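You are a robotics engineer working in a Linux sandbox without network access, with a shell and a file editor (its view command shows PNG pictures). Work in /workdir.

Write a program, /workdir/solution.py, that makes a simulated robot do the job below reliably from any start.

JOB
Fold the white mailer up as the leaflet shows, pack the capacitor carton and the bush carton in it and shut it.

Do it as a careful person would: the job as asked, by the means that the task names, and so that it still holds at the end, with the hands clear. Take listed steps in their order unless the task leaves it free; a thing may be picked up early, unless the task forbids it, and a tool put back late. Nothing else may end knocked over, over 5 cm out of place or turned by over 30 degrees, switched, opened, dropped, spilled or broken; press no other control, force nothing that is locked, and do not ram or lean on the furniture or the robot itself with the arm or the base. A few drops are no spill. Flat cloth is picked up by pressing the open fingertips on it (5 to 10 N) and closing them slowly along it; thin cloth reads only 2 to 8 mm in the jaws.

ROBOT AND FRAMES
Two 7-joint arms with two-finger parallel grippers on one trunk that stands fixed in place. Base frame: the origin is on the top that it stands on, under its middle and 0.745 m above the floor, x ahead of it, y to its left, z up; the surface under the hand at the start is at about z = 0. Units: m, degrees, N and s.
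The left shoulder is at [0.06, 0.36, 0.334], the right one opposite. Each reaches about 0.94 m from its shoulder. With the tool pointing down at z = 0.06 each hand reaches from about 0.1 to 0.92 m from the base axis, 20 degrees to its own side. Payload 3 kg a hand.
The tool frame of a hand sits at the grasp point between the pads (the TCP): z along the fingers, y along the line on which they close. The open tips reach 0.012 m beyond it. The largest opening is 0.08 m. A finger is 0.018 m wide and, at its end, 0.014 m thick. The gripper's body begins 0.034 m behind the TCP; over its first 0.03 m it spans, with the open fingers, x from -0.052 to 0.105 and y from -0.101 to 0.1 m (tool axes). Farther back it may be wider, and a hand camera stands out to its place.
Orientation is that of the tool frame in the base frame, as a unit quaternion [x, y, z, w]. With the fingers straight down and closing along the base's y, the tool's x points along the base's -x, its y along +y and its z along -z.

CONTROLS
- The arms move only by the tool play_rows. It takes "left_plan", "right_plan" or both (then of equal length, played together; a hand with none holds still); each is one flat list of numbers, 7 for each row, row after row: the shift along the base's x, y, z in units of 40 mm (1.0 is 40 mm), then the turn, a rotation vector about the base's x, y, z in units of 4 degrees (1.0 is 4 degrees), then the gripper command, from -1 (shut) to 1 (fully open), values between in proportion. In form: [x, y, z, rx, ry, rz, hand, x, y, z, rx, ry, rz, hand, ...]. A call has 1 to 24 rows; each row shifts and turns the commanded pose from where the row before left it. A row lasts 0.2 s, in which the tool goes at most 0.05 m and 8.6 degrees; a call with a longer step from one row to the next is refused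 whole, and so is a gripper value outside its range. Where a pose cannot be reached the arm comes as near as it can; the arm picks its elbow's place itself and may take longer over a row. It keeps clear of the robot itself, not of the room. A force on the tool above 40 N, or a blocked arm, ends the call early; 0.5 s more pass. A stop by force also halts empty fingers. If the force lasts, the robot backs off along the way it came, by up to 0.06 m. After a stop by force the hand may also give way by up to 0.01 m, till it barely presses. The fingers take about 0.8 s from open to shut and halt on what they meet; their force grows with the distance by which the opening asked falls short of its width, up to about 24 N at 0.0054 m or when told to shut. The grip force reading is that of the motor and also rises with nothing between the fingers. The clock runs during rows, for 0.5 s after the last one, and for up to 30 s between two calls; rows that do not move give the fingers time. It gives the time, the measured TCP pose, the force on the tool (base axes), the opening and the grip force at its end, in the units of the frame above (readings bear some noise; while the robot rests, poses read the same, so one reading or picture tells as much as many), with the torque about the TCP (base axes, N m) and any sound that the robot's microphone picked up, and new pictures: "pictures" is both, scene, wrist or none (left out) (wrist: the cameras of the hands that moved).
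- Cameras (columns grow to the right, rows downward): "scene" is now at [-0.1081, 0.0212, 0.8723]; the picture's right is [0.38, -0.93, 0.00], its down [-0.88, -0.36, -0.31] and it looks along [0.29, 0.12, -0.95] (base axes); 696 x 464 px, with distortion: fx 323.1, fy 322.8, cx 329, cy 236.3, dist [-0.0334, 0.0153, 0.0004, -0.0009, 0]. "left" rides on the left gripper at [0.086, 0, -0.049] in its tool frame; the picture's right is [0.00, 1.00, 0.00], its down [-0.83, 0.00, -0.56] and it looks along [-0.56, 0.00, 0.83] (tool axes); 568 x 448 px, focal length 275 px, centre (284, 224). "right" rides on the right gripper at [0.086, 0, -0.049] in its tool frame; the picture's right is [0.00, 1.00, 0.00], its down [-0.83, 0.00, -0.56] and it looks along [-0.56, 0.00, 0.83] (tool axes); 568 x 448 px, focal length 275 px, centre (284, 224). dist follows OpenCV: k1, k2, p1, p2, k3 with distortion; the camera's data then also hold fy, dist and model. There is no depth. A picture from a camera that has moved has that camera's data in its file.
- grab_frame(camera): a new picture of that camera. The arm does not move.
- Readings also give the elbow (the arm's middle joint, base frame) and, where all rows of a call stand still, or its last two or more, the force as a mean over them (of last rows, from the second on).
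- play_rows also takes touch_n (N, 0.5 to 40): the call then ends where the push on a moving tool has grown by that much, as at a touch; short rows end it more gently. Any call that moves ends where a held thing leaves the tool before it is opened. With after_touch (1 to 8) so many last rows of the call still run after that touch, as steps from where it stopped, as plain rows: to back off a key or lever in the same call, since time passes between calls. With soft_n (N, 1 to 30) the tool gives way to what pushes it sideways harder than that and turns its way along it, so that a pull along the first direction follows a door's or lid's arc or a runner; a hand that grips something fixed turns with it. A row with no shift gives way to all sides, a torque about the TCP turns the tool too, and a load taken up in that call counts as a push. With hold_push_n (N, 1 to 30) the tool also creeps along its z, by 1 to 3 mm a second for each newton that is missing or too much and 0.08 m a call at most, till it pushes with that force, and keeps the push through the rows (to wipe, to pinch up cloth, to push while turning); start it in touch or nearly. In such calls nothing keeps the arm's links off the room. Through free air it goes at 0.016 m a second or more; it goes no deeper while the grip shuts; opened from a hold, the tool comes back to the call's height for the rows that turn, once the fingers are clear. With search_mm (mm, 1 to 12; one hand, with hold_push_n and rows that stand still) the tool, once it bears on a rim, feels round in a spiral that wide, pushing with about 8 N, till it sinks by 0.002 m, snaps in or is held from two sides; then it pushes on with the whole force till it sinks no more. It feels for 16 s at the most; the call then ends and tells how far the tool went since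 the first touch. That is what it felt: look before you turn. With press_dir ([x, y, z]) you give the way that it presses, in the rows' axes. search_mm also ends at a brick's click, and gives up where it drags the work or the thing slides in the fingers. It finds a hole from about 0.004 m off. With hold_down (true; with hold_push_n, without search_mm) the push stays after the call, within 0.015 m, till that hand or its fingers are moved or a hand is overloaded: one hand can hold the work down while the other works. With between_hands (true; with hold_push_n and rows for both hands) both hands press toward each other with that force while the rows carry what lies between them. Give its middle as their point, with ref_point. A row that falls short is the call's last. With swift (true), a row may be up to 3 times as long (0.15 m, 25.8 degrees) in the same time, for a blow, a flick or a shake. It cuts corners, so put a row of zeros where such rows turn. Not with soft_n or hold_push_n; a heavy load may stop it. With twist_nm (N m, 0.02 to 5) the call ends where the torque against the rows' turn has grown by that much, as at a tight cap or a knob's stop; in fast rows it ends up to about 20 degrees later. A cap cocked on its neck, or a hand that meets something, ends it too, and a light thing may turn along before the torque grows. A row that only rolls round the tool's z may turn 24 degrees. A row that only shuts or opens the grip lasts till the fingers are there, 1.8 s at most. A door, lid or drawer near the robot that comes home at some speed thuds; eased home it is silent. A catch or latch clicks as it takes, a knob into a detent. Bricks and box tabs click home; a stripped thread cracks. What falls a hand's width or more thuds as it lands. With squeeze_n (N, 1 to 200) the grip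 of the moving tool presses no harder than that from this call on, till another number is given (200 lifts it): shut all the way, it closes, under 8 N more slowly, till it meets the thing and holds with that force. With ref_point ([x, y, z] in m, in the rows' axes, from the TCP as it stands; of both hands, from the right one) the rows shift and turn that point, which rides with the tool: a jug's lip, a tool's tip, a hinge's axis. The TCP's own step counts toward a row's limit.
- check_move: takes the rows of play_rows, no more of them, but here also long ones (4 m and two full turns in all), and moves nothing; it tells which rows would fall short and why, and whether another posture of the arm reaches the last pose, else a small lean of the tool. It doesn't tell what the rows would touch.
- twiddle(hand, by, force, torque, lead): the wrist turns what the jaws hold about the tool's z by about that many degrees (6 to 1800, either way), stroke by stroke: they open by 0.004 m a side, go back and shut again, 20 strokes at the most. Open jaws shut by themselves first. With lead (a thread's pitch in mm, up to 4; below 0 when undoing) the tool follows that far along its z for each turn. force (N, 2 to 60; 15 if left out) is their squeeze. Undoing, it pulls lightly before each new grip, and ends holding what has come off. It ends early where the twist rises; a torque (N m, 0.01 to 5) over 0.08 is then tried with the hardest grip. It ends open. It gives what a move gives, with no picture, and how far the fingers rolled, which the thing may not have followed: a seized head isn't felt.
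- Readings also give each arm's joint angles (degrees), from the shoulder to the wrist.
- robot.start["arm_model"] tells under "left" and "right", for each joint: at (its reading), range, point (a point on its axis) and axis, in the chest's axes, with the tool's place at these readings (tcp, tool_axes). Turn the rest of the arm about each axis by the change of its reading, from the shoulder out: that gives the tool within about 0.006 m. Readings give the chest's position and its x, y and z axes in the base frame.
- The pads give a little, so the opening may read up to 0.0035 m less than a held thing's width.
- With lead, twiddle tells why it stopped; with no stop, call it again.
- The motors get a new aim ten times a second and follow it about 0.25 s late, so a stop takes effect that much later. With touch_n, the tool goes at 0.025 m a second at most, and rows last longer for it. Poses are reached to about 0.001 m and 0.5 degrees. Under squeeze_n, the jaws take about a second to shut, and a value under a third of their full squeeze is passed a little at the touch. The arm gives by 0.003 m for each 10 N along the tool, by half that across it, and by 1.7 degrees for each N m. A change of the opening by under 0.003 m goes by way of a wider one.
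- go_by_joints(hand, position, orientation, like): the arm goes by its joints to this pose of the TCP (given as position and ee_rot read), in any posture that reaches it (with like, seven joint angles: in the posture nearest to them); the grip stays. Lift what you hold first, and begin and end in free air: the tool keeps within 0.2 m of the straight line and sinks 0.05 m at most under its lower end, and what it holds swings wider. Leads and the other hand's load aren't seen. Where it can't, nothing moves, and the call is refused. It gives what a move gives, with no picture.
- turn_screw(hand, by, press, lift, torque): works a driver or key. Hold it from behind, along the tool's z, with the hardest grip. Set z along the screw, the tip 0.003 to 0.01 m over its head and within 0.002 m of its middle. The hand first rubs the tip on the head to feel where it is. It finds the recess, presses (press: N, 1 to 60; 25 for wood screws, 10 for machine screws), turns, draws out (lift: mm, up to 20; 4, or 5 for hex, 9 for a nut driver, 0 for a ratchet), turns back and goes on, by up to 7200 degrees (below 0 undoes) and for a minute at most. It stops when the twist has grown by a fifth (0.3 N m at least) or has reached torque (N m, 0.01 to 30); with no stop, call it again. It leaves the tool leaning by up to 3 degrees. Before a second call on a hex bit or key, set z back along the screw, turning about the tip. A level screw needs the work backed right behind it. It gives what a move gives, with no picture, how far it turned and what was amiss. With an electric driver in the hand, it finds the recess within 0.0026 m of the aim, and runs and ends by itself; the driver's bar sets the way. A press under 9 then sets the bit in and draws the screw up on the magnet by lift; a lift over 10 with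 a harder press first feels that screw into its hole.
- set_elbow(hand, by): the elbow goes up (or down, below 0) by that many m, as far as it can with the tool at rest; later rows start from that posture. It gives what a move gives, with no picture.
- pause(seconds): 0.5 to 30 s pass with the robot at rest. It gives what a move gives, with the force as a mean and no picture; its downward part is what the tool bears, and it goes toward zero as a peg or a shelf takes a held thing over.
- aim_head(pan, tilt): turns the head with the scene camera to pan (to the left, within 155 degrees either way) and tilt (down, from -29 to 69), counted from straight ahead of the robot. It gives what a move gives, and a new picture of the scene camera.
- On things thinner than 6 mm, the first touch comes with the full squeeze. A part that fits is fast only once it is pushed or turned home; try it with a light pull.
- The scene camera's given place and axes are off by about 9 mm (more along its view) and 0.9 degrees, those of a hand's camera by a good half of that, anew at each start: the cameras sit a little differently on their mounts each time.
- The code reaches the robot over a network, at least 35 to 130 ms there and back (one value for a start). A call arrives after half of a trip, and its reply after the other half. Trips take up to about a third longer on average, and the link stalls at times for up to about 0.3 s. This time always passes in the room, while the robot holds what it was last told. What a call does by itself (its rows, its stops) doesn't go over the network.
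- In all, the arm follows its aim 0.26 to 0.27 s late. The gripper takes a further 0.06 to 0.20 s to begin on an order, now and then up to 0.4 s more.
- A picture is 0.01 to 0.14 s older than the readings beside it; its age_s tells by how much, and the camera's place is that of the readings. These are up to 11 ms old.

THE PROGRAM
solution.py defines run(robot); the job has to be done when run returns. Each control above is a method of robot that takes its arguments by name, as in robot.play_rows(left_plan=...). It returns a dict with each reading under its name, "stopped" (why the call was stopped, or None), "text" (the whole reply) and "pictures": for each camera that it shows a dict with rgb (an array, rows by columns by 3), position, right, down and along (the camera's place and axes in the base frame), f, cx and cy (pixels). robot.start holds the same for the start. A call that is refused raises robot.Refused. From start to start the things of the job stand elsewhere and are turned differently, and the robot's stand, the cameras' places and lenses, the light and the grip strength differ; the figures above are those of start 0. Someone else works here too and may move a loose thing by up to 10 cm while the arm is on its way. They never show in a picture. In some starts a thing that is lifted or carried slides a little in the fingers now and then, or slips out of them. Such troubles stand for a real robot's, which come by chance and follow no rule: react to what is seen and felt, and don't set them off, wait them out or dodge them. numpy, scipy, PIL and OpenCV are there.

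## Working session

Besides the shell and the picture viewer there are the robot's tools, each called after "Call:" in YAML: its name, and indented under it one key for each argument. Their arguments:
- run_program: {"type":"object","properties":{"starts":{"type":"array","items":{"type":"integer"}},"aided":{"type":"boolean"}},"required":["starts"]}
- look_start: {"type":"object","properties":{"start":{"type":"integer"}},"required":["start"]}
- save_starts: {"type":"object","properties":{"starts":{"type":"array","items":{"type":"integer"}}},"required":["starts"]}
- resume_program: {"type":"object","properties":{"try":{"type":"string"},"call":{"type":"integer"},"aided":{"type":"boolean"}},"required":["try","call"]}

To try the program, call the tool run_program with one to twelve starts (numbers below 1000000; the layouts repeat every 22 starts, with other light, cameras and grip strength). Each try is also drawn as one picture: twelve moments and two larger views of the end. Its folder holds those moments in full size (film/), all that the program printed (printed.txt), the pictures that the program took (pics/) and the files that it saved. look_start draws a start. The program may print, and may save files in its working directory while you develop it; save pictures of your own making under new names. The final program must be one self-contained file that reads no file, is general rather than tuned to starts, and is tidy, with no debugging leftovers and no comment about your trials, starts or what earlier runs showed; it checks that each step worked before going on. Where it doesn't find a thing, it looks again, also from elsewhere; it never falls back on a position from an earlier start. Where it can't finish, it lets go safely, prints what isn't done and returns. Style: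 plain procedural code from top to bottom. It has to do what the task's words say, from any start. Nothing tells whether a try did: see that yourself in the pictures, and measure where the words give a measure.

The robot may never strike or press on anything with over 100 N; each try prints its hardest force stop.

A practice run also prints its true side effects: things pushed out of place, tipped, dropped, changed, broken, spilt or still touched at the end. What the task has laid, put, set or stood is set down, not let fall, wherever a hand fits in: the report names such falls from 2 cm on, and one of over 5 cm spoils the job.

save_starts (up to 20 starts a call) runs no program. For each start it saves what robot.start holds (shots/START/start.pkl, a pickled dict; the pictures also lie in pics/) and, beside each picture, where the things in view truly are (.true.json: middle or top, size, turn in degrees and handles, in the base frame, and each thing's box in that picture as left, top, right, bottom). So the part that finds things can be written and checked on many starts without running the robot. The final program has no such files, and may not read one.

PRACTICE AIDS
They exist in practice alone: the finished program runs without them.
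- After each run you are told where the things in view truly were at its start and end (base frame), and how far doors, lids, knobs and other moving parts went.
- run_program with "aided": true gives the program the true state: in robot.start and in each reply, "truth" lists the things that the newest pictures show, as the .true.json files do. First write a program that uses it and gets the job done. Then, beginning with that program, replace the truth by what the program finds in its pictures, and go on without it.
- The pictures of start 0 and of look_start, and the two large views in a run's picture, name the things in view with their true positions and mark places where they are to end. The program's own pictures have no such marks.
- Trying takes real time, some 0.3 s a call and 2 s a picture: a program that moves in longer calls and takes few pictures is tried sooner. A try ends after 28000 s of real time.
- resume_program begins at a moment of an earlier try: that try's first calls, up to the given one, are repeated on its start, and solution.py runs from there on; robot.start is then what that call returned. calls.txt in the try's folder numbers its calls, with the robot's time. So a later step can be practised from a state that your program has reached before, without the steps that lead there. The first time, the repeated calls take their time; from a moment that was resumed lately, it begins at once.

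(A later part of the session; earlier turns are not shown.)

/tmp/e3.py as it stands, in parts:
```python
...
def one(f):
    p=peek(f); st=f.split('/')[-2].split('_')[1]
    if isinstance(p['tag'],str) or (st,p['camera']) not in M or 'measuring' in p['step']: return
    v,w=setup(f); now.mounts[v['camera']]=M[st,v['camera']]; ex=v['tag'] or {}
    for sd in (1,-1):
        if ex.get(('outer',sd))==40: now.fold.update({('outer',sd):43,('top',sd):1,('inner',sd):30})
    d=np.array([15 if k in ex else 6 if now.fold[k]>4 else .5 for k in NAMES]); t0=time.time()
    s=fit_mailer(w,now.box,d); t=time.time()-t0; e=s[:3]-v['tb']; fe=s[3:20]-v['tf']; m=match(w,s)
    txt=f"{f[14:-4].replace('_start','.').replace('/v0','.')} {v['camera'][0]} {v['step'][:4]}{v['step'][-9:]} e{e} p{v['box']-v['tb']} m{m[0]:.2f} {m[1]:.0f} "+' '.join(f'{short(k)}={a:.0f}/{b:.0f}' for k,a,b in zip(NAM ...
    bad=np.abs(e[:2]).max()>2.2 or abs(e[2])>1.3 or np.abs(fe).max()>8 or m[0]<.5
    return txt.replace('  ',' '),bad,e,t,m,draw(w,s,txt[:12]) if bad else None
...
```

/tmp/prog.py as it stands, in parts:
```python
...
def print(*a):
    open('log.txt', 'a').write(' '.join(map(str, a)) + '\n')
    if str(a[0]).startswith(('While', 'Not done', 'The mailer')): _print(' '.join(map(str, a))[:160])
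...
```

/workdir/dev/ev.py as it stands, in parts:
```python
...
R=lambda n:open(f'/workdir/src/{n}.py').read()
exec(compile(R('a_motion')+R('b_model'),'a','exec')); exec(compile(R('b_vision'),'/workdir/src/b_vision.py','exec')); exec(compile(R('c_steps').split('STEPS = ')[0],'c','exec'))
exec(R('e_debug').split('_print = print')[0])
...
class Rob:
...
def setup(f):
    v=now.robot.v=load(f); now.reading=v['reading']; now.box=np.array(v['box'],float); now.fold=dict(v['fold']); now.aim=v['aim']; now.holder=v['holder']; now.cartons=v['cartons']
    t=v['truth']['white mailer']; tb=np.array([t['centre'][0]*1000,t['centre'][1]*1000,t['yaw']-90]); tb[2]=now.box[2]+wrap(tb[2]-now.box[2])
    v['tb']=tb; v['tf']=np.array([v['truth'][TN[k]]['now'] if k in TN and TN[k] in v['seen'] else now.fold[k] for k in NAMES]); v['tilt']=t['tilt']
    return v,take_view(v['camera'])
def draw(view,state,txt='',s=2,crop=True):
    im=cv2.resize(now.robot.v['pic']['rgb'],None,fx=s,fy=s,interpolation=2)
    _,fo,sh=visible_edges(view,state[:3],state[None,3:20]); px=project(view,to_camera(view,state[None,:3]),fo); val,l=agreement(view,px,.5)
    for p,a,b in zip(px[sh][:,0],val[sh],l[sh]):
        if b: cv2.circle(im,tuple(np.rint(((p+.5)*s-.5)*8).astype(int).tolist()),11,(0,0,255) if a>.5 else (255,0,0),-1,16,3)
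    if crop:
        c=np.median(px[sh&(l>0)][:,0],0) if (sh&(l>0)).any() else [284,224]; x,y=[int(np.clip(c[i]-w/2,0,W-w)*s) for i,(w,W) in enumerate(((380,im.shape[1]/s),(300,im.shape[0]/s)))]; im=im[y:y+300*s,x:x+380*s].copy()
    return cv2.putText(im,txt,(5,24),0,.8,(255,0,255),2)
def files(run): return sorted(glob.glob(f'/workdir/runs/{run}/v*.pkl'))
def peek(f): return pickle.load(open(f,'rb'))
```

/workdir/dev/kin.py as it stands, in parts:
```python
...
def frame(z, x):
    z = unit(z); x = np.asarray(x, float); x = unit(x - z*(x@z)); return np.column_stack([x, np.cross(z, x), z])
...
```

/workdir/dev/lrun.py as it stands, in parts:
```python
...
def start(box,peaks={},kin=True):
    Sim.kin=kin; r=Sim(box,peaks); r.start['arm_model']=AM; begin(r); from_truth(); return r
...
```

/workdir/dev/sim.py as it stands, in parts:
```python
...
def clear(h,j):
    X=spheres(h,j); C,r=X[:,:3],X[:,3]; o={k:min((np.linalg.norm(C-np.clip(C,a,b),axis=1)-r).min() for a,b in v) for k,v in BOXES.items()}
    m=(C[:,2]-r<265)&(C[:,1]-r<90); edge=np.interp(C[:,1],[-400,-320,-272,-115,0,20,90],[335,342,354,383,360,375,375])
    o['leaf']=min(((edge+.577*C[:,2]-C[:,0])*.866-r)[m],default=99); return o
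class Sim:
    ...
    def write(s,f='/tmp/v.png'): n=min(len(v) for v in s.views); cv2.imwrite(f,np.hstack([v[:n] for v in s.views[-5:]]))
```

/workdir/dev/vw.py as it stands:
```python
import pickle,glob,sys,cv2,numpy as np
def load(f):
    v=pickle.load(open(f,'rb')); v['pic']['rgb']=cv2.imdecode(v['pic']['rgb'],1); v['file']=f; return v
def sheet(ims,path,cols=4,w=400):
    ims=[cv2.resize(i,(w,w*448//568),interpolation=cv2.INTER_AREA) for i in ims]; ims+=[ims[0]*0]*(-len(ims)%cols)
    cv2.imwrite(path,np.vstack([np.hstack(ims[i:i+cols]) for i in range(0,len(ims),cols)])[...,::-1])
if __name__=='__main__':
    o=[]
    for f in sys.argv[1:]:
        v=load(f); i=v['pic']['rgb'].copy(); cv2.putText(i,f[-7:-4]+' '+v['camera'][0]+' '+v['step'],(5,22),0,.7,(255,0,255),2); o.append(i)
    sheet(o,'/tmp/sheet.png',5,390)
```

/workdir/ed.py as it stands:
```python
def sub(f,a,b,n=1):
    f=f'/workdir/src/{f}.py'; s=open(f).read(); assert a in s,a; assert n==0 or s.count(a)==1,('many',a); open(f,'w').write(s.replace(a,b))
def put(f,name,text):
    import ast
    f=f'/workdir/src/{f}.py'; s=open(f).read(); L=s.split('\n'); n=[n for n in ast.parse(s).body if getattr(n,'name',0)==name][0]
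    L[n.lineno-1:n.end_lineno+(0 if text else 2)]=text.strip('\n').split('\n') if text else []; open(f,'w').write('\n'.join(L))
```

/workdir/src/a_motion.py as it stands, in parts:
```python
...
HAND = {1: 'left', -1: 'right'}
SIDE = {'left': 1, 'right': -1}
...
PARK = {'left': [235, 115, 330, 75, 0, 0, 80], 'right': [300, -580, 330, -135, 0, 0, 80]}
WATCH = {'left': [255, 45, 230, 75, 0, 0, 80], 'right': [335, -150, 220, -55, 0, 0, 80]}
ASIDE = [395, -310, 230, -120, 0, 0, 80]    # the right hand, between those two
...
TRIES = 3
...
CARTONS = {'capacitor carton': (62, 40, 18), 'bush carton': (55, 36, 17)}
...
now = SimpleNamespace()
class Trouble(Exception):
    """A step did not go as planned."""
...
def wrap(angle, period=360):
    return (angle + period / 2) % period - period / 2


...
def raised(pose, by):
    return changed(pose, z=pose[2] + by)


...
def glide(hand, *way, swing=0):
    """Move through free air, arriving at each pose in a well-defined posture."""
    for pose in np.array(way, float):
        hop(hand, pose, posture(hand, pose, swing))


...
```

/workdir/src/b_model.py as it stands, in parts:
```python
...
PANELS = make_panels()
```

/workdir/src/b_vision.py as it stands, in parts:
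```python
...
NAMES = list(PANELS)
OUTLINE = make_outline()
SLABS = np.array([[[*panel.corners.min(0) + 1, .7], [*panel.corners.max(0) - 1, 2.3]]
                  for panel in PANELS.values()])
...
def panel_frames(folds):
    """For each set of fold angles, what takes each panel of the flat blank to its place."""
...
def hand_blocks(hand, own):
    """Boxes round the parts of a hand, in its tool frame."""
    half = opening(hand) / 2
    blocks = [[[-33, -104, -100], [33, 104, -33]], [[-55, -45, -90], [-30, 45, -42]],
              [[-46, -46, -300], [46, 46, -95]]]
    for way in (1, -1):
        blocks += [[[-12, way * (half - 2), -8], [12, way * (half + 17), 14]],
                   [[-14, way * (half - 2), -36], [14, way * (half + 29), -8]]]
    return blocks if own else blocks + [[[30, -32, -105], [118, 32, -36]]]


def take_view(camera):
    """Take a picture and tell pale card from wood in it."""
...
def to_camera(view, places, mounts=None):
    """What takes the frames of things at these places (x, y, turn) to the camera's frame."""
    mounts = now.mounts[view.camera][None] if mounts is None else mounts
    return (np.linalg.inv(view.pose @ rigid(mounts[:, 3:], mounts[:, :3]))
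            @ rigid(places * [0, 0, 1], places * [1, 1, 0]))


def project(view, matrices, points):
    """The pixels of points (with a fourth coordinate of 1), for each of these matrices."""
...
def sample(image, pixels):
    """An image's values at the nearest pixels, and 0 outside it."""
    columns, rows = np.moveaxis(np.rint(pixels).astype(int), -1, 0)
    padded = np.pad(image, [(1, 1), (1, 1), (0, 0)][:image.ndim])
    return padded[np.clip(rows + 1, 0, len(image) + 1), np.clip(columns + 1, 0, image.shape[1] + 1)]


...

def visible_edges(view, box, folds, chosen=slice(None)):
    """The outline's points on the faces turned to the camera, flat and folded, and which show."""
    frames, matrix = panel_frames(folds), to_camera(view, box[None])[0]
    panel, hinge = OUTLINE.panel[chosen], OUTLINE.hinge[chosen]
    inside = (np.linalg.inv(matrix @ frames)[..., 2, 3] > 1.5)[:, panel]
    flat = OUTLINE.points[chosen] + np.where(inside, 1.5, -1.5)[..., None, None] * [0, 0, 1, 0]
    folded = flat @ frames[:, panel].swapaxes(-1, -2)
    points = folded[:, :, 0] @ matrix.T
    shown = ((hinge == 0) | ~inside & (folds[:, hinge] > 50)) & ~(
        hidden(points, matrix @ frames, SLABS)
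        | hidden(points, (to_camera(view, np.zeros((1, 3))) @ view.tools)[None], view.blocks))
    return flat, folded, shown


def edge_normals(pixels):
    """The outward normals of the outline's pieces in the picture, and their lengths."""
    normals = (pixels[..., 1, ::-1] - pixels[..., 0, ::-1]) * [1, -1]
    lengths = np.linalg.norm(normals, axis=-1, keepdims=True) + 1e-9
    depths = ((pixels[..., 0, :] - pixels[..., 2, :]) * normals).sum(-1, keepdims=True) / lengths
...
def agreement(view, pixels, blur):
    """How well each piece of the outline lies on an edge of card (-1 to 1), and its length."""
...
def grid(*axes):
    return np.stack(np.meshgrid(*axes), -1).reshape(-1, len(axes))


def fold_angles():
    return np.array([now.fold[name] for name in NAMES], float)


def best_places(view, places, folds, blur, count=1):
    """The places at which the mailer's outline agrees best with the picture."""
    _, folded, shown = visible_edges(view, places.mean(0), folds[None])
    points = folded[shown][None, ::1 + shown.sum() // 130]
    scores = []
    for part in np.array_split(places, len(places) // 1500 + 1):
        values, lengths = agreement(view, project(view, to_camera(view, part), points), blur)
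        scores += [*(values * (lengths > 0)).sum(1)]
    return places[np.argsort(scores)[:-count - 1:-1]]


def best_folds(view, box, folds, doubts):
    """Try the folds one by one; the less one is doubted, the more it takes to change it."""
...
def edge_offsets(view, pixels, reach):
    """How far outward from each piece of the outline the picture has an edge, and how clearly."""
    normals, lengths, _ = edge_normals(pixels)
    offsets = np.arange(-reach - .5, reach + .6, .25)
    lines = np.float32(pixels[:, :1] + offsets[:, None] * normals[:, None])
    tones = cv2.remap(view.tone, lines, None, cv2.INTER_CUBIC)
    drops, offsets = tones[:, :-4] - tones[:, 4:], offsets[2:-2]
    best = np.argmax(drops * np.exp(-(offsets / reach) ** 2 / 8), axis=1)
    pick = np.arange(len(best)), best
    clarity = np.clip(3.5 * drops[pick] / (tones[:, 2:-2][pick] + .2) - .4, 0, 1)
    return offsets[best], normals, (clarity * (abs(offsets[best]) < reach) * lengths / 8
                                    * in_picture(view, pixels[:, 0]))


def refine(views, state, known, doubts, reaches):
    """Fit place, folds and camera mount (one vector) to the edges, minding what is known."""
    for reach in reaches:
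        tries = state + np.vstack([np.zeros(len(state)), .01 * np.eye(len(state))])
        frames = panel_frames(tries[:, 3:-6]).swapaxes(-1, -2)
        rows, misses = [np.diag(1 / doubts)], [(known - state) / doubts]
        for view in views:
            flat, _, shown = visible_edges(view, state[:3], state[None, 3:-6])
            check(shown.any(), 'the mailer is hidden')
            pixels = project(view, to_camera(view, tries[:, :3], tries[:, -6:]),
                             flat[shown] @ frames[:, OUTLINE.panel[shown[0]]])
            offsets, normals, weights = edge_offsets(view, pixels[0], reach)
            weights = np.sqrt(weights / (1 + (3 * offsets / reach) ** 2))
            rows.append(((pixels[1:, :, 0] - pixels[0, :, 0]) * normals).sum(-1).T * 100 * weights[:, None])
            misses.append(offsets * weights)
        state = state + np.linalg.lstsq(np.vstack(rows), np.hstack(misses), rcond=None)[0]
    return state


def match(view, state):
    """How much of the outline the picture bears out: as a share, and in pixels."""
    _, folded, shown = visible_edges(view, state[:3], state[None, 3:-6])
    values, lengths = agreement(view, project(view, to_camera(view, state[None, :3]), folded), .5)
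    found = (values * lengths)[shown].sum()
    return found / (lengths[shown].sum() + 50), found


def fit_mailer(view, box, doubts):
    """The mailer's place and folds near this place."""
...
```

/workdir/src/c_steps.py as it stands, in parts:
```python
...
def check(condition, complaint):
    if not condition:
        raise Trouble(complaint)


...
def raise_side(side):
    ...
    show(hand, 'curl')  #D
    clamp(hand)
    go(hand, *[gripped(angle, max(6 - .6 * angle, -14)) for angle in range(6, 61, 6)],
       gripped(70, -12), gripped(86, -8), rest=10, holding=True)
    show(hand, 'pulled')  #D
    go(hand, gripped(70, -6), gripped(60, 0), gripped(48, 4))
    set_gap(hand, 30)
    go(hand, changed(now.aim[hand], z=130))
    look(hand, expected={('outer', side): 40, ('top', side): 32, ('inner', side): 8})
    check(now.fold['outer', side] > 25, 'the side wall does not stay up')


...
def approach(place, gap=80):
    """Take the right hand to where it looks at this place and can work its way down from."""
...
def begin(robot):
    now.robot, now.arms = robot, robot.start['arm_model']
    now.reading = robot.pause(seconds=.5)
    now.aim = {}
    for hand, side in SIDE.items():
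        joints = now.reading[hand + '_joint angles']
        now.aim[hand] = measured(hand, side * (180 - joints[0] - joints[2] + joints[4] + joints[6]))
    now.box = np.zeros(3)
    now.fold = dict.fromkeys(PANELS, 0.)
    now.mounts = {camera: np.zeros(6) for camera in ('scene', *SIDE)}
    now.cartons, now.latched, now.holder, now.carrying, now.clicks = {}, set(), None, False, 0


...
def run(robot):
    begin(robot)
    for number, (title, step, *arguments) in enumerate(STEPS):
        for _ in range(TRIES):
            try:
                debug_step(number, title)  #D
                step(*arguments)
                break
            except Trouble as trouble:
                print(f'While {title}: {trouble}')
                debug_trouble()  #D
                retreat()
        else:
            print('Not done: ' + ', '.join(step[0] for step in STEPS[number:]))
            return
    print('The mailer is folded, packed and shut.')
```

View /tmp/sheet.png

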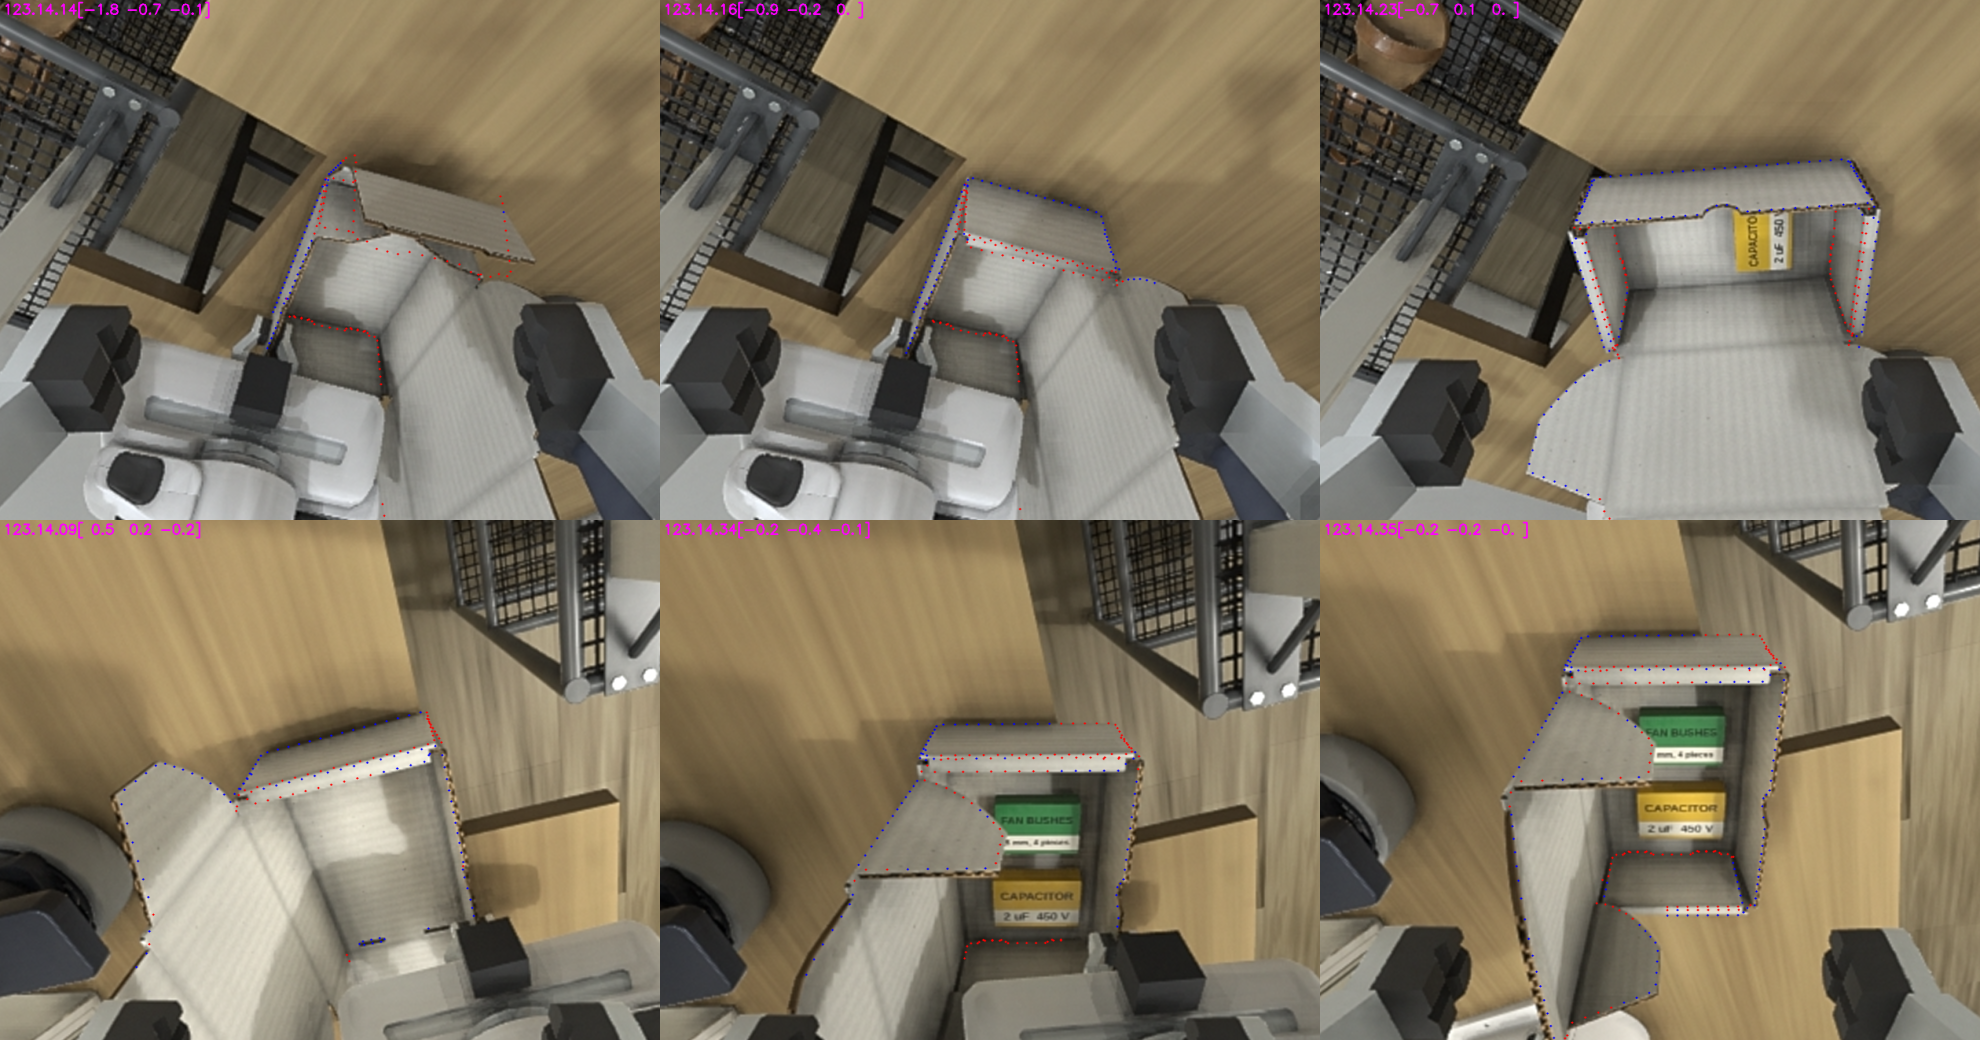

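```bash
cd /workdir && cat ed.py && cat > /tmp/p.py <<'E'
from ed import *
put('b_vision','hidden','''def first_hit(points, frames, blocks):
    """How far along the ray to each point (1: at the point) a block comes, in the camera's frame."""
    turns = np.float32(frames[..., :3, :3]).swapaxes(-1, -2)
    rays = turns @ np.float32(points[:, None, :, :3]).swapaxes(-1, -2) + 1e-9
    eye = -turns @ frames[..., :3, 3:]
    low, high = [np.float32(corner[..., None] - eye) / rays for corner in blocks.swapaxes(0, 1)]
    enter, leave = np.minimum(low, high).max(2), np.maximum(low, high).min(2)
    return np.where((enter < leave) & (leave > 0), enter, np.inf).min(1)
''')
put('b_vision','visible_edges','''def visible_edges(view, box, folds, chosen=slice(None)):
    """The outline on the faces turned to the camera, flat and folded, and which of it stands out.

    An edge stands out where no card lies behind it, or where its dark cut face shows.
    """
    frames, matrix = panel_frames(folds), to_camera(view, box[None])[0]
    panel, hinge = OUTLINE.panel[chosen], OUTLINE.hinge[chosen]
    inside = (np.linalg.inv(matrix @ frames)[..., 2, 3] > 1.5)[:, panel]
    flat = OUTLINE.points[chosen] + np.where(inside, 1.5, -1.5)[..., None, None] * [0, 0, 1, 0]
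    folded = flat @ frames[:, panel].swapaxes(-1, -2)
    points, outward = folded[:, :, 0] @ matrix.T, (folded[:, :, 0] - folded[:, :, 2]) @ matrix.T
    bare = np.isinf(first_hit(points + .7 * outward, matrix @ frames, SLABS))
    cut_shows = (points * outward).sum(-1) < -np.linalg.norm(points, axis=-1)
    robot = to_camera(view, np.zeros((1, 3))) @ view.tools
    return flat, folded, (np.where(hinge, bare & ~inside & (folds[:, hinge] > 50), bare | cut_shows)
                          & (first_hit(points, matrix @ frames, SLABS) > 1)
                          & (first_hit(points, robot[None], view.blocks) > 1))
''')
sub('b_vision',"""        blocks += [[[-12, way * (half - 2), -8], [12, way * (half + 17), 14]],
                   [[-14, way * (half - 2), -36], [14, way * (half + 29), -8]]]""","""        blocks += [[[-11, way * (half - 1), -8], [10, way * (half + 15), 13]],
                   [[-12, way * (half - 1), -36], [11, way * (half + 27), -14]]]""")
sub('b_vision',"""    return offsets[best], normals, (clarity * (abs(offsets[best]) < reach) * lengths / 8
""","""    return offsets[best], normals, (clarity * (abs(offsets[best]) < reach) * lengths / 30
""")
sub('b_vision',"""            check(shown.any(), 'the mailer is hidden')
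""","""            if not shown.any():
                continue
""")
sub('b_vision',"""    _, folded, shown = visible_edges(view, places.mean(0), folds[None])
    points = folded[shown][None, ::1 + shown.sum() // 130]
""","""    _, folded, shown = visible_edges(view, places.mean(0), folds[None])
    shown[0, 0] = True
    points = folded[shown][None, ::1 + shown.sum() // 130]
""")
put('b_vision','match','''def match(view, state):
    """How well the picture bears out the outline: as evidence in pixels, and as a share."""
    _, folded, shown = visible_edges(view, state[:3], state[None, 3:-6])
    pixels = project(view, to_camera(view, state[None, :3], state[None, -6:]), folded)
    values, lengths = [part[shown] for part in agreement(view, pixels, .5)]
    return (values - .35) @ lengths, values @ lengths / (lengths.sum() + 60)
''')
put('b_vision','fit_mailer','''def fit_mailer(view, place, doubts, spread):
    """The mailer's place and folds, sought from this place; `spread` is how far off it may be."""
    folds, mount = fold_angles(), now.mounts[view.camera]
    known = np.r_[now.box, folds, mount]
    spreads = np.r_[spread, spread, spread / 2, np.minimum(doubts, 10),
                    MOUNT_DOUBTS * (1e-3 if view.camera in now.calibrated else 1)]
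    state = np.r_[place, best_folds(view, place, folds, doubts), mount]
    state = refine([view], state, known, spreads, (6, 4, 3))
    state[3:-6] = best_folds(view, state[:3], state[3:-6], doubts)
    state = refine([view], state, known, spreads, (3, 2, 2))
    evidence, share = match(view, state)
    return SimpleNamespace(state=state, evidence=evidence, share=share)


def fold_doubts(worked_on):
    """How far each fold may be from what is known of it."""
    return np.array([1 if name in now.latched or name == 'floor' or 'top' in name
                     else 28 if name in worked_on or now.retrying
                     else 5 if now.fold[name] > 4 else .5 for name in NAMES])


def locate(camera, worked_on=()):
    """Bring the mailer's place and folds up to date from a new picture, if that shows it."""
    view, doubts, folds = take_view(camera), fold_doubts(worked_on), fold_angles()
    near, far = np.arange(-3, 4), np.arange(-11, 12)
    nearby = lambda place: best_places(view, place + grid(5 * near, 5 * near, 2 * near), folds, 2)[0]
    best = fit_mailer(view, now.box, doubts, 2 if now.holder else 6)
    places = [nearby(now.box)]
    if best.share < .6:
        wide = now.box + grid(12 * far, 12 * far, 7 * far[5:-5])
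        places += map(nearby, best_places(view, wide, folds, 5, 6))
    for place in places:
        other = fit_mailer(view, place, doubts, 30)
        if other.evidence > best.evidence + 25:
            best = other
    debug_fit(view, best, worked_on)  #D
    if best.share > .42:
        now.box, now.fold = best.state[:3], dict(zip(NAMES, best.state[3:-6]))
    return best.share > .42


def look(hand, pose=None, expected=None, still=False):
    """Look at the mailer with a hand; `expected` are the folds that the last step should give."""
    pose = np.array(WATCH[hand] if pose is None else pose, float)
    if np.abs(pose - now.aim[hand]).max() > 1:
        glide(hand, pose)
    before, expected = now.box, expected or {}
    now.fold.update(expected)
    check(any(locate(camera, expected) for camera in (hand, HAND[-SIDE[hand]], 'scene')),
          'the mailer is not to be seen')
    check(not still or np.linalg.norm((now.box - before)[:2]) < 15, 'the mailer has been moved')


def find_mailer():
    """Find the flat blank anywhere on the table."""
    places = grid(np.arange(-60, 660, 20), np.arange(-660, 660, 20), np.arange(-180, 180, 10))
    near, folds = np.arange(-3, 4), fold_angles()
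    for camera in ('scene', 'left', 'right'):
        view = take_view(camera)
        middles = project(view, to_camera(view, places), np.array([[[0, 0, 3, 1]]]))[:, 0]
        fits = []
        for place in best_places(view, places[sample(view.pale, middles) > .5], folds, 4, 12):
            now.box = best_places(view, place + grid(4 * near, 4 * near, 2 * near), folds, 2)[0]
            fits.append(fit_mailer(view, now.box, np.full(len(NAMES), .1), 30))
        best = max(fits, key=lambda fit: fit.evidence)
        debug_fit(view, best, ())  #D
        if best.share > .42:
            now.box = best.state[:3]
            return
    raise Trouble('the blank is not to be seen')


def calibrate(hand):
    """Find out how a hand's camera sits on its mount, from three pictures of the flat blank."""
    if hand == 'right':
        glide('left', PARK['left'])
        glide('right', ASIDE)
    views = []
    for x, y, heading in [*now.box[:2], 0] + np.array([(100, 0, 90), (100, 0, 0), (80, 120, 20)]):
        glide(hand, [x, y, 170, SIDE[hand] * heading, 0, 0, 80])
        views.append(take_view(hand))
    look(hand, now.aim[hand])
    fit_mount(views, 20)
    if hand == 'right':
        glide('right', ASIDE)
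        fit_mount([take_view('scene')], .5)


def fit_mount(views, spread):
    camera = views[0].camera
    known = np.r_[now.box, np.zeros(len(NAMES) + 6)]
    doubts = np.r_[spread, spread, spread / 4, [.1] * len(NAMES), MOUNT_DOUBTS]
    state = refine(views, known, known, doubts, (14, 10, 6, 4, 3, 2, 2, 2))
    print('   mount', camera, state[-6:], [round(match(view, state)[1], 2) for view in views])  #D
    check(all(match(view, state)[1] > .45 for view in views), 'the pictures do not agree')
    now.box, now.mounts[camera] = state[:3], state[-6:]
    now.calibrated.add(camera)


# ---------------------------------------------------------------- seeing the cartons

def carton_probes(size):
    """Points on and round a carton: place, the way that they face, and the part that they test."""
    half, up = np.array(size) / 2, np.array([0, 0, 1])
    probes = [((x, y, 2), up, int(y < -.15))
              for x, y in grid(np.linspace(-.93, .93, 8), [-.8, -.5, -.25, -.03, .15, .75, .92])]
    for normal in np.array([(1, 0, 0), (0, 1, 0), (-1, 0, 0), (0, -1, 0)]):
        for i, share in enumerate(np.linspace(-.9, .9, 9)):
            foot = normal + share * np.cross(up, normal)
            beside = foot + normal / half * (1.5 + 2.5 * (i % 3))
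            probes += [(foot + (.3 + .6 * (i % 3)) * up, normal - .2 * up, 2),
                       (beside, normal, 3), (beside + 2 * up, -normal, 3)]
    points, normals, parts = map(np.array, zip(*probes))
    return np.c_[points * half, np.ones(len(points))], normals, parts


def carton_evidence(view, name):
    """How much each pixel speaks for the carton's top, its label, its sides and what is round it."""
    red, green, blue = np.moveaxis(view.rgb + 6, -1, 0)
    if name == 'bush carton':
        colour = np.clip((green / np.maximum(red, blue) - 1.07) * 10, 0, 1)
    else:
        colour = np.clip(-4 * view.pale - .7, 0, 1) * (green > .6 * red)
    glare = np.clip((green - 225) / 20, 0, 1)
    return np.dstack([np.maximum(colour, .7 * glare), .6 * np.clip(1.5 * view.pale, 0, 1) * (1 - colour),
                      .4 * colour, -2 * np.maximum(colour, .15 * glare)]) / 2


def fit_carton(view, evidence, size):
    """The score and the place of the best match for a carton that lies with this size."""
    points, normals, parts = carton_probes(size)
    rows, columns = np.nonzero(evidence[..., 2] > .1)
    eye = np.linalg.inv(to_camera(view, np.zeros((1, 3)))[0])
    rays = np.c_[(np.c_[columns, rows] - view.centre) / view.focal, np.ones(len(rows))] @ eye[:3, :3].T
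    rays = rays[rays[:, 2] < -.6 * np.linalg.norm(rays, axis=1)]
    spots = eye[:2, 3] + rays[:, :2] * (size[2] - 5 - eye[2, 3]) / rays[:, 2:]
    places = np.unique(np.c_[np.round(spots / 20) * 20, np.zeros(len(spots))], axis=0)
    score, near = 0, np.arange(-2, 3)
    for steps, keep in ((grid([-5, 5], [-5, 5], np.arange(0, 360, 30)), 12),
                        (grid(4 * near, 4 * near, 7 * near), 3),
                        (grid(near, near, 2 * near), 1)):
        if not len(places):
            return 0, None
        places = (places[:, None] + steps).reshape(-1, 3)
        matrices = to_camera(view, places)
        facing = np.linalg.inv(matrices)[:, :3, 3] @ normals.T > (points[:, :3] * normals).sum(1)
        pixels = project(view, matrices, points[None])
        scores = sum((sample(evidence[..., part], pixels[:, parts == part]) * facing[:, parts == part]).sum(1)
                     / (facing[:, parts == part].sum(1) + .1) for part in range(4))
        score, places = scores.max(), places[np.argsort(scores)[-keep:]]
    return score, places[0]


def spot_carton(name, camera):
    """Bring a carton's place up to date from a new picture, if that shows it."""
    view = take_view(camera)
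    evidence = carton_evidence(view, name)
    length, width, height = CARTONS[name]
    for size in ((length, width, height), (length, height, width), (width, height, length)):
        score, place = fit_carton(view, evidence, size)
        debug_carton(name, view, size, score, place)  #D
        if score > .55:
            now.cartons[name] = SimpleNamespace(place=place, size=size)
            return True
    return False


def search_carton(name):
    """Look for a carton with all cameras, and then with the right hand from other places."""
    for lookout in (None, (290, -560), (120, -700), (340, -300), (150, 200)):
        if lookout:
            approach(np.array(lookout))
            glide('right', raised(now.aim['right'], 120))
        if any(spot_carton(name, camera) for camera in ('right', 'scene', 'left')):
            return
    raise Trouble(f'the {name} is not to be seen')


def find_carton(name):
    """Look at a carton from close by."""
    for _ in range(TRIES):
        place = now.cartons[name].place
        approach(place)
        if not spot_carton(name, 'right'):
            search_carton(name)
        elif np.linalg.norm((now.cartons[name].place - place)[:2]) < 50:
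            return
    raise Trouble(f'the {name} cannot be seen from close by')
''')
sub('b_vision',"POST = ","MOUNT_DOUBTS = np.array([5, 5, 10, .7, .7, .7])     # a camera's shift and turn, in its own axes\nPOST = ")
sub('c_steps',"    now.cartons, now.latched, now.holder, now.carrying, now.clicks = {}, set(), None, False, 0\n","""    now.cartons, now.latched, now.calibrated = {}, set(), set()
    now.holder, now.carrying, now.retrying, now.clicks = None, False, False, 0
""")
sub('c_steps',"""        for _ in range(TRIES):
            try:
                debug_step""","""        for now.retrying in range(TRIES):
            try:
                debug_step""")
sub('c_steps',"{('outer', side): 40, ('top', side): 32, ('inner', side): 8}","{('outer', side): 43, ('inner', side): 30}")
E
PYTHONPATH=. python3 /tmp/p.py
cat >> dev/ev.py <<'E'
now.calibrated={'left','right'}; now.retrying=0; now.latched=set(); L=[]
def debug_fit(view,best,w): L.append((view,best))
def debug_carton(*a): L.append(a)
E
python3 - <<'E'
s=open('/tmp/e3.py').read()
a=s.index("    d=np.array"); b=s.index("e=s[:3]")
s=s[:a]+"""    now.latched={(k,sd) for sd in (1,-1) for k in ('outer','top','inner','front ear','back ear') if now.fold['outer',sd]>85 and ('outer',sd) not in ex}
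    for sd in (1,-1):
        if now.fold['top',sd]==32: now.fold.update({('top',sd):0,('inner',sd):30}); v['tf'][NAMES.index(('top',sd))]=0; v['tf'][NAMES.index(('inner',sd))]=30
    if 'back' in ex: ex=[k for k in ex if k[0] in ('outer',) or isinstance(k,str)]
    t0=time.time(); locate(v['camera'],ex); s=L[-1][1].state; t=time.time()-t0; """+s[b:]
s=s.replace("m=match(w,s)","m=match(w,s)[::-1]").replace(">2.2 or",">2.9 or").replace("m[0]<.5","m[0]<.6")
open('/tmp/e3.py','w').write(s)
E
python3 /tmp/e3.py 114_start0 '115_start[135]' '116*' '12[23]*'
```

```text
def sub(f,a,b,n=1):
    f=f'/workdir/src/{f}.py'; s=open(f).read(); assert a in s,a; assert n==0 or s.count(a)==1,('many',a); open(f,'w').write(s.replace(a,b))
def put(f,name,text):
    import ast
    f=f'/workdir/src/{f}.py'; s=open(f).read(); L=s.split('\n'); n=[n for n in ast.parse(s).body if getattr(n,'name',0)==name][0]
    L[n.lineno-1:n.end_lineno+(0 if text else 2)]=text.strip('\n').split('\n') if text else []; open(f,'w').write('\n'.join(L))
115.1.22 l raisback wall e[-0.8 0.7 0.1] p[-58. 21. 19.] m0.30 -36 B=16/57 tuck=0/25
115.3.28 l raisback wall e[-1.  1.1 -0.4] p[0. 3. 2.] m0.53 216 tuck=-0/24
115.3.29 l raisback wall e[-0.9 1.2 -0.5] p[0. 0. 0.] m0.53 218 B=12/78
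115.5.30 l raisback wall e[ 3.3 -1.3 -1.2] p[-43. 12. 11.] m0.63 310 B=14/41
116.7.22 l creaback wall e[0.8 3.9 0.4] p[ 1. 11. 0.] m0.73 392 B=6/13
116.7.31 l raisleft wall e[ 0.1 -0.3 0. ] p[0. 0. 0.] m0.68 331 t+=1/32 i+=33/7
116.7.33 l rollt wall in e[-3.  1. -0.1] p[0. 0. 0.] m0.53 193 fe+=89/82 o+=50/90 i+=101/64
122.14.01 r foldleft ears e[ 2.7 2.1 -1.5] p[ 48. 73. -29.] m0.63 258 fe+=80/1
122.14.03 r foldleft ears e[-0.3 -0.6 0.1] p[ 4. -1. 0.] m0.80 574 be+=75/0
122.14.07 l raisleft wall e[ 0.3 -1.7 0.3] p[ 0. -1. 0.] m0.64 231 t+=1/32
122.14.09 l rollt wall in e[ 0.2 -0.1 -0.2] p[0. 0. 0.] m0.74 279 i+=109/98
122.14.14 r raisight wall e[-1.7 0.1 0.1] p[-2. -1. 0.] m0.66 196 t-=1/32 i-=35/8
122.14.16 l rollt wall in e[-0.5 -0.1 0. ] p[ -3. -10. -1.] m0.48 187 
123.14.01 r foldleft ears e[ 2.7 2.1 -1.5] p[ 48. 73. -29.] m0.63 258 fe+=80/1
123.14.02 l foldleft ears e[-0.4 0.5 -0.6] p[0. 0. 0.] m0.60 234 
123.14.03 r foldleft ears e[-0.2 -0.6 0.4] p[2. 0. 0.] m0.81 590 be+=75/0
123.14.07 l raisleft wall e[ 0.9 -2.9 0.2] p[0. 0. 0.] m0.68 234 t+=1/32
123.14.09 l rollt wall in e[ 0. -0.3 -0.5] p[-1. 1. 0.] m0.72 284 i+=109/99
123.14.14 r raisight wall e[-2.3 0.7 -0.1] p[-1. 1. 0.] m0.60 155 o-=47/40 t-=1/32
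123.14.15 r rollt wall in e[-2.5 1.1 -0.1] p[-1. 1. 0.] m0.58 148 o-=47/40
123.14.16 r rollt wall in e[ 0.1 -1.5 0. ] p[ 2. -2. 0.] m0.70 176 i-=107/96
123.14.36 l foldtuck flap e[2.2 0.3 1.5] p[ 5. -1. 1.] m0.32 -7 B=102/87 lid=1/30 tuck=86/64
150 sd [1.  1.1 0.4] med [0.6 0.8 0.2] t 0.1727157990137736 m [29.9 59.9 74.1 82. ]
```

```bash
cd /workdir && cat > /tmp/e6.py <<'E'
exec(open('/workdir/dev/ev.py').read())
import json
now.calibrated=set()
def shot(i):
    s=pickle.load(open(f'/workdir/shots/{i}/start.pkl','rb')); T={}
    for f in glob.glob(f'/workdir/shots/{i}/**/*.true.json',recursive=True):
        j=json.load(open(f)); T.update({t['name']:t for t in (j if isinstance(j,list) else j['things'])})
    class Q:
        def grab_frame(q,camera): return s
    now.robot=Q(); now.reading=s; now.fold=dict.fromkeys(PANELS,0.); now.holder=None; now.cartons={}; return T
def one(a):
    L.clear()
    if isinstance(a,int): T=shot(a)
    else: now.robot=Rob(); T=setup(a)[0]['truth']
    t=T['white mailer']; t0=time.time()
    try: find_mailer()
    except Exception as e: return f'{a} {e!r}'
    e=now.box-[t['centre'][0]*1000,t['centre'][1]*1000,t['yaw']-90]; e[2]=wrap(e[2])
    return f'{str(a)[-16:-9] or a} {L[-1][0].camera[0]} {np.round(e).astype(int)} {L[0][1].share:.2f} {time.time()-t0:.1f}s'
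from multiprocessing import Pool
print('; '.join(Pool(2).map(one,list(range(22))+glob.glob('/workdir/runs/11[56]*/v001.pkl'))))
E
python3 /tmp/e6.py
cat > /tmp/e7.py <<'E'
exec(open('/workdir/dev/ev.py').read())
M=pickle.load(open('/tmp/M.pkl','rb'))
def one(f):
    p=peek(f); out=[]
    if not isinstance(p['tag'],str) and 'pack' not in p['step']: return out
    v,w=setup(f); now.mounts[v['camera']]=M.get((f.split('/')[-2].split('_')[1],v['camera']),np.zeros(6))*('pack' in p['step'])
    for n in CARTONS:
        L.clear(); t0=time.time(); ok=spot_carton(n,v['camera']); t=v['truth'].get(n,dict(centre=[9,9,9],yaw=0)); _,_,size,sc,pl=L[-1] if ok else L[0]
        e=np.full(3,999.) if pl is None else pl-[t['centre'][0]*1000,t['centre'][1]*1000,t['yaw']]; e[2]=wrap(e[2],180)
        u=project(w,to_camera(w,np.zeros((1,3))),np.r_[np.multiply(t['centre'],1000),1][None,None])[0,0]
        out.append((f[14:-4].replace('_start','.').replace('/v0','.')+v['camera'][0]+n[0].upper(),ok,sc,e,n==p['tag'] and v['camera']=='right' and 'find' not in p['step'],time.time()-t0,size[2]))
    return out
from multiprocessing import Pool
r=sum(Pool(2).map(one,[f for r in sys.argv[1:] for f in files(r)]),[])
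F=lambda x:f'{x[0]} {x[2]:.2f} {np.round(x[3]).astype(int)}{x[6] if x[6]>20 else ""}'.replace('  ',' ')
print('false:',*[F(x) for x in r if x[1] and np.abs(x[3][:2]).max()>25],sep='; ')
print('missed:',*[F(x) for x in r if x[4] and x[2]<.7],sep='; ')
g=[x for x in r if x[4] and x[1]]; print('close',len(g),np.percentile(np.abs([x[3] for x in g]),[50,90,100],axis=0).ravel(),np.percentile([x[2]*100 for x in g],[0,10,50]),'t',max(x[5] for x in r))
print('off:',*[F(x) for x in g if np.abs(x[3]).max()>8],sep='; ')
print('near false',sorted([round(x[2],2).item() for x in r if not x[1] and x[2] and np.abs(x[3][:2]).max()>40])[-8:])
E
python3 /tmp/e7.py '114_start[03]' '115*' '116*' '123*'
```

```text
0 s [-12  -8   1] 0.80 1.7s; 1 s [11 21  0] 0.53 1.2s; 2 s [-3 13  0] 0.65 1.2s; 3 s [ -8 -10   0] 0.73 1.6s; 4 s [-5  2  0] 0.81 1.9s; 5 s [ 10 -10   0] 0.75 1.8s; 6 s [-1 -1  0] 0.63 1.9s; 7 s [ 4 -4 -1] 0.55 1.4s; 8 s [ 1 -8 -1] 0.59 1.5s; 9 s [-12  -6   0] 0.53 1.1s; 10 s [-6 -5  1] 0.63 1.0s; 11 s [-8 -5  0] 0.61 1.2s; 12 Trouble('the blank is not to be seen'); 13 s [ 7 10  1] 0.62 1.1s; 14 s [-20 -11  -1] 0.53 1.1s; 15 s [4 3 0] 0.64 0.9s; 16 s [-5  8  0] 0.85 1.7s; 17 s [0 7 0] 0.58 1.2s; 18 Trouble('the blank is not to be seen'); 19 s [-14   7  -1] 0.72 1.6s; 20 s [-12  17  -1] 0.50 1.1s; 21 s [ -9 -13   0] 0.69 1.6s; _start3 s [ -3 -10   0] 0.75 1.6s; start14 s [-20 -12  -1] 0.52 1.1s; _start4 s [-6  0  0] 0.80 1.3s; _start4 s [-6  0  0] 0.80 1.3s; _start7 s [ 2 -6 -1] 0.51 1.2s; /workdir/runs/115_start5/v001.pkl Trouble('the blank is not to be seen'); _start7 s [ 3 -4 -1] 0.51 1.2s; _start1 s [12 21  0] 0.55 1.1s; start19 s [-14   7  -1] 0.72 1.5s
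false:; 114.0.01sC 0.59 [-77 537 -25]; 114.0.02sC 0.61 [-77 537 -25]; 114.0.05sC 0.60 [-77 537 -25]; 114.0.07rC 0.57 [206 47 -25]62; 114.3.01sC 0.74 [-215 -556 -58]; 114.3.02sC 0.74 [-215 -556 -58]; 114.3.05sC 0.77 [-617 -540 -58]; 115.1.01sB 0.69 [586 771 -6]; 115.1.02sB 0.71 [585 772 -13]; 115.1.05sB 0.69 [586 771 -6]; 115.3.01sC 0.77 [-617 -540 -60]; 115.3.02sC 0.74 [-215 -556 -56]; 115.3.05sC 0.68 [-344 -445 -60]; 115.4.01sC 0.70 [ 409 -133  58]; 115.4.02sC 0.71 [ 408 -135  62]; 115.4.05sC 0.71 [ 411 -134  60]; 115.5.01sC 0.65 [-272 -579  15]; 115.5.02sC 0.65 [-272 -580  15]; 115.5.05sC 0.66 [-272 -583  12]; 115.7.01sC 0.56 [184 716 17]; 115.7.01sB 0.72 [575 748 -42]; 115.7.02sC 0.56 [-715 -117 -77]; 115.7.02sB 0.73 [575 748 -42]; 115.7.05sC 0.58 [-715 -117 -79]; 115.7.05sB 0.71 [575 748 -44]; 116.14.01sC 0.64 [-497  13  14]; 116.14.01sB 0.74 [465 712 -14]; 116.14.02sC 0.63 [-497  13  14]; 116.14.02sB 0.75 [465 712 -14]; 116.14.05sC 0.62 [-497  13  14]; 116.14.05sB 0.75 [465 712 -14]; 116.19.01sC 0.58 [ -84 -408 -55]; 116.19.02sC 0.58 [ -84 -408 -55]; 116.19.05sC 0.58 [ -84 -408 -55]; 116.4.01sC 0.71 [ 408 -134  66]; 116.4.02sC 0.71 [ 408 -135  62]; 116.4.05sC 0.71 [ 411 -134  62]; 116.7.01sC 0.58 [670 317  4]40; 116.7.01sB 0.72 [575 748 -42]; 116.7.02sC 0.56 [-715 -116 -79]; 116.7.02sB 0.73 [575 748 -42]; 116.7.05sC 0.57 [-715 -117 -79]; 116.7.05sB 0.70 [575 748 -44]; 123.14.23rC 0.73 [-1 26 2]; 123.14.24rC 0.73 [-1 26 2]
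missed:; 114.0.10rC 0.67 [ 16 -13 -2]; 114.0.11rC 0.43 [ 6 -1 -1]; 116.19.12rC 0.53 [ 7 -8 20]; 123.14.19rC 0.45 [201 564 80]; 123.14.24rB 0.00 [999 999 -81]
close 48 [ 2.   1.   1.   4.3  4.3  2.  16.  20.   5. ] [66.8 81.2 87.5] t 1.5463452339172363
off:; 114.0.10rC 0.67 [ 16 -13 -2]; 123.14.22rC 0.86 [ 4 20 0]; 123.14.27rB 0.85 [ 3 18 1]
near false [0.4, 0.4, 0.44, 0.45, 0.45, 0.52, 0.53, 0.53]
```

```bash
cd /workdir && cat > /tmp/e8.py <<'E'
exec(open('/workdir/dev/ev.py').read())
o=[]
for a in sys.argv[1:]:
    r,st,n=a.split('.'); v,w=setup(f'/workdir/runs/{r}_start{st}/v0{n}.pkl'); im=v['pic']['rgb'].copy(); now.mounts=v['mounts']
    for nm in CARTONS:
        sc,pl=fit_carton(w,carton_evidence(w,nm),CARTONS[nm]); t=v['truth'].get(nm)
        for q,c in ((pl,(255,0,0)),(t and np.r_[np.multiply(t['centre'][:2],1000),t['yaw']],(0,0,255))):
          if q is not None:
            u=project(w,to_camera(w,q[None]),np.c_[np.array([[1,1,2],[1,-1,2],[-1,-1,2],[-1,1,2]])*CARTONS[nm]/2,[1]*4][None])[0]; cv2.polylines(im,[np.int32(u*8)],True,c,1,16,3)
    o.append(im)
sheet(o,'/tmp/sheet.png',3,660)
E
python3 /tmp/e8.py 115.5.01 116.14.01 116.4.01 123.14.22 114.0.11 116.19.12
```

```text
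(no output)
```

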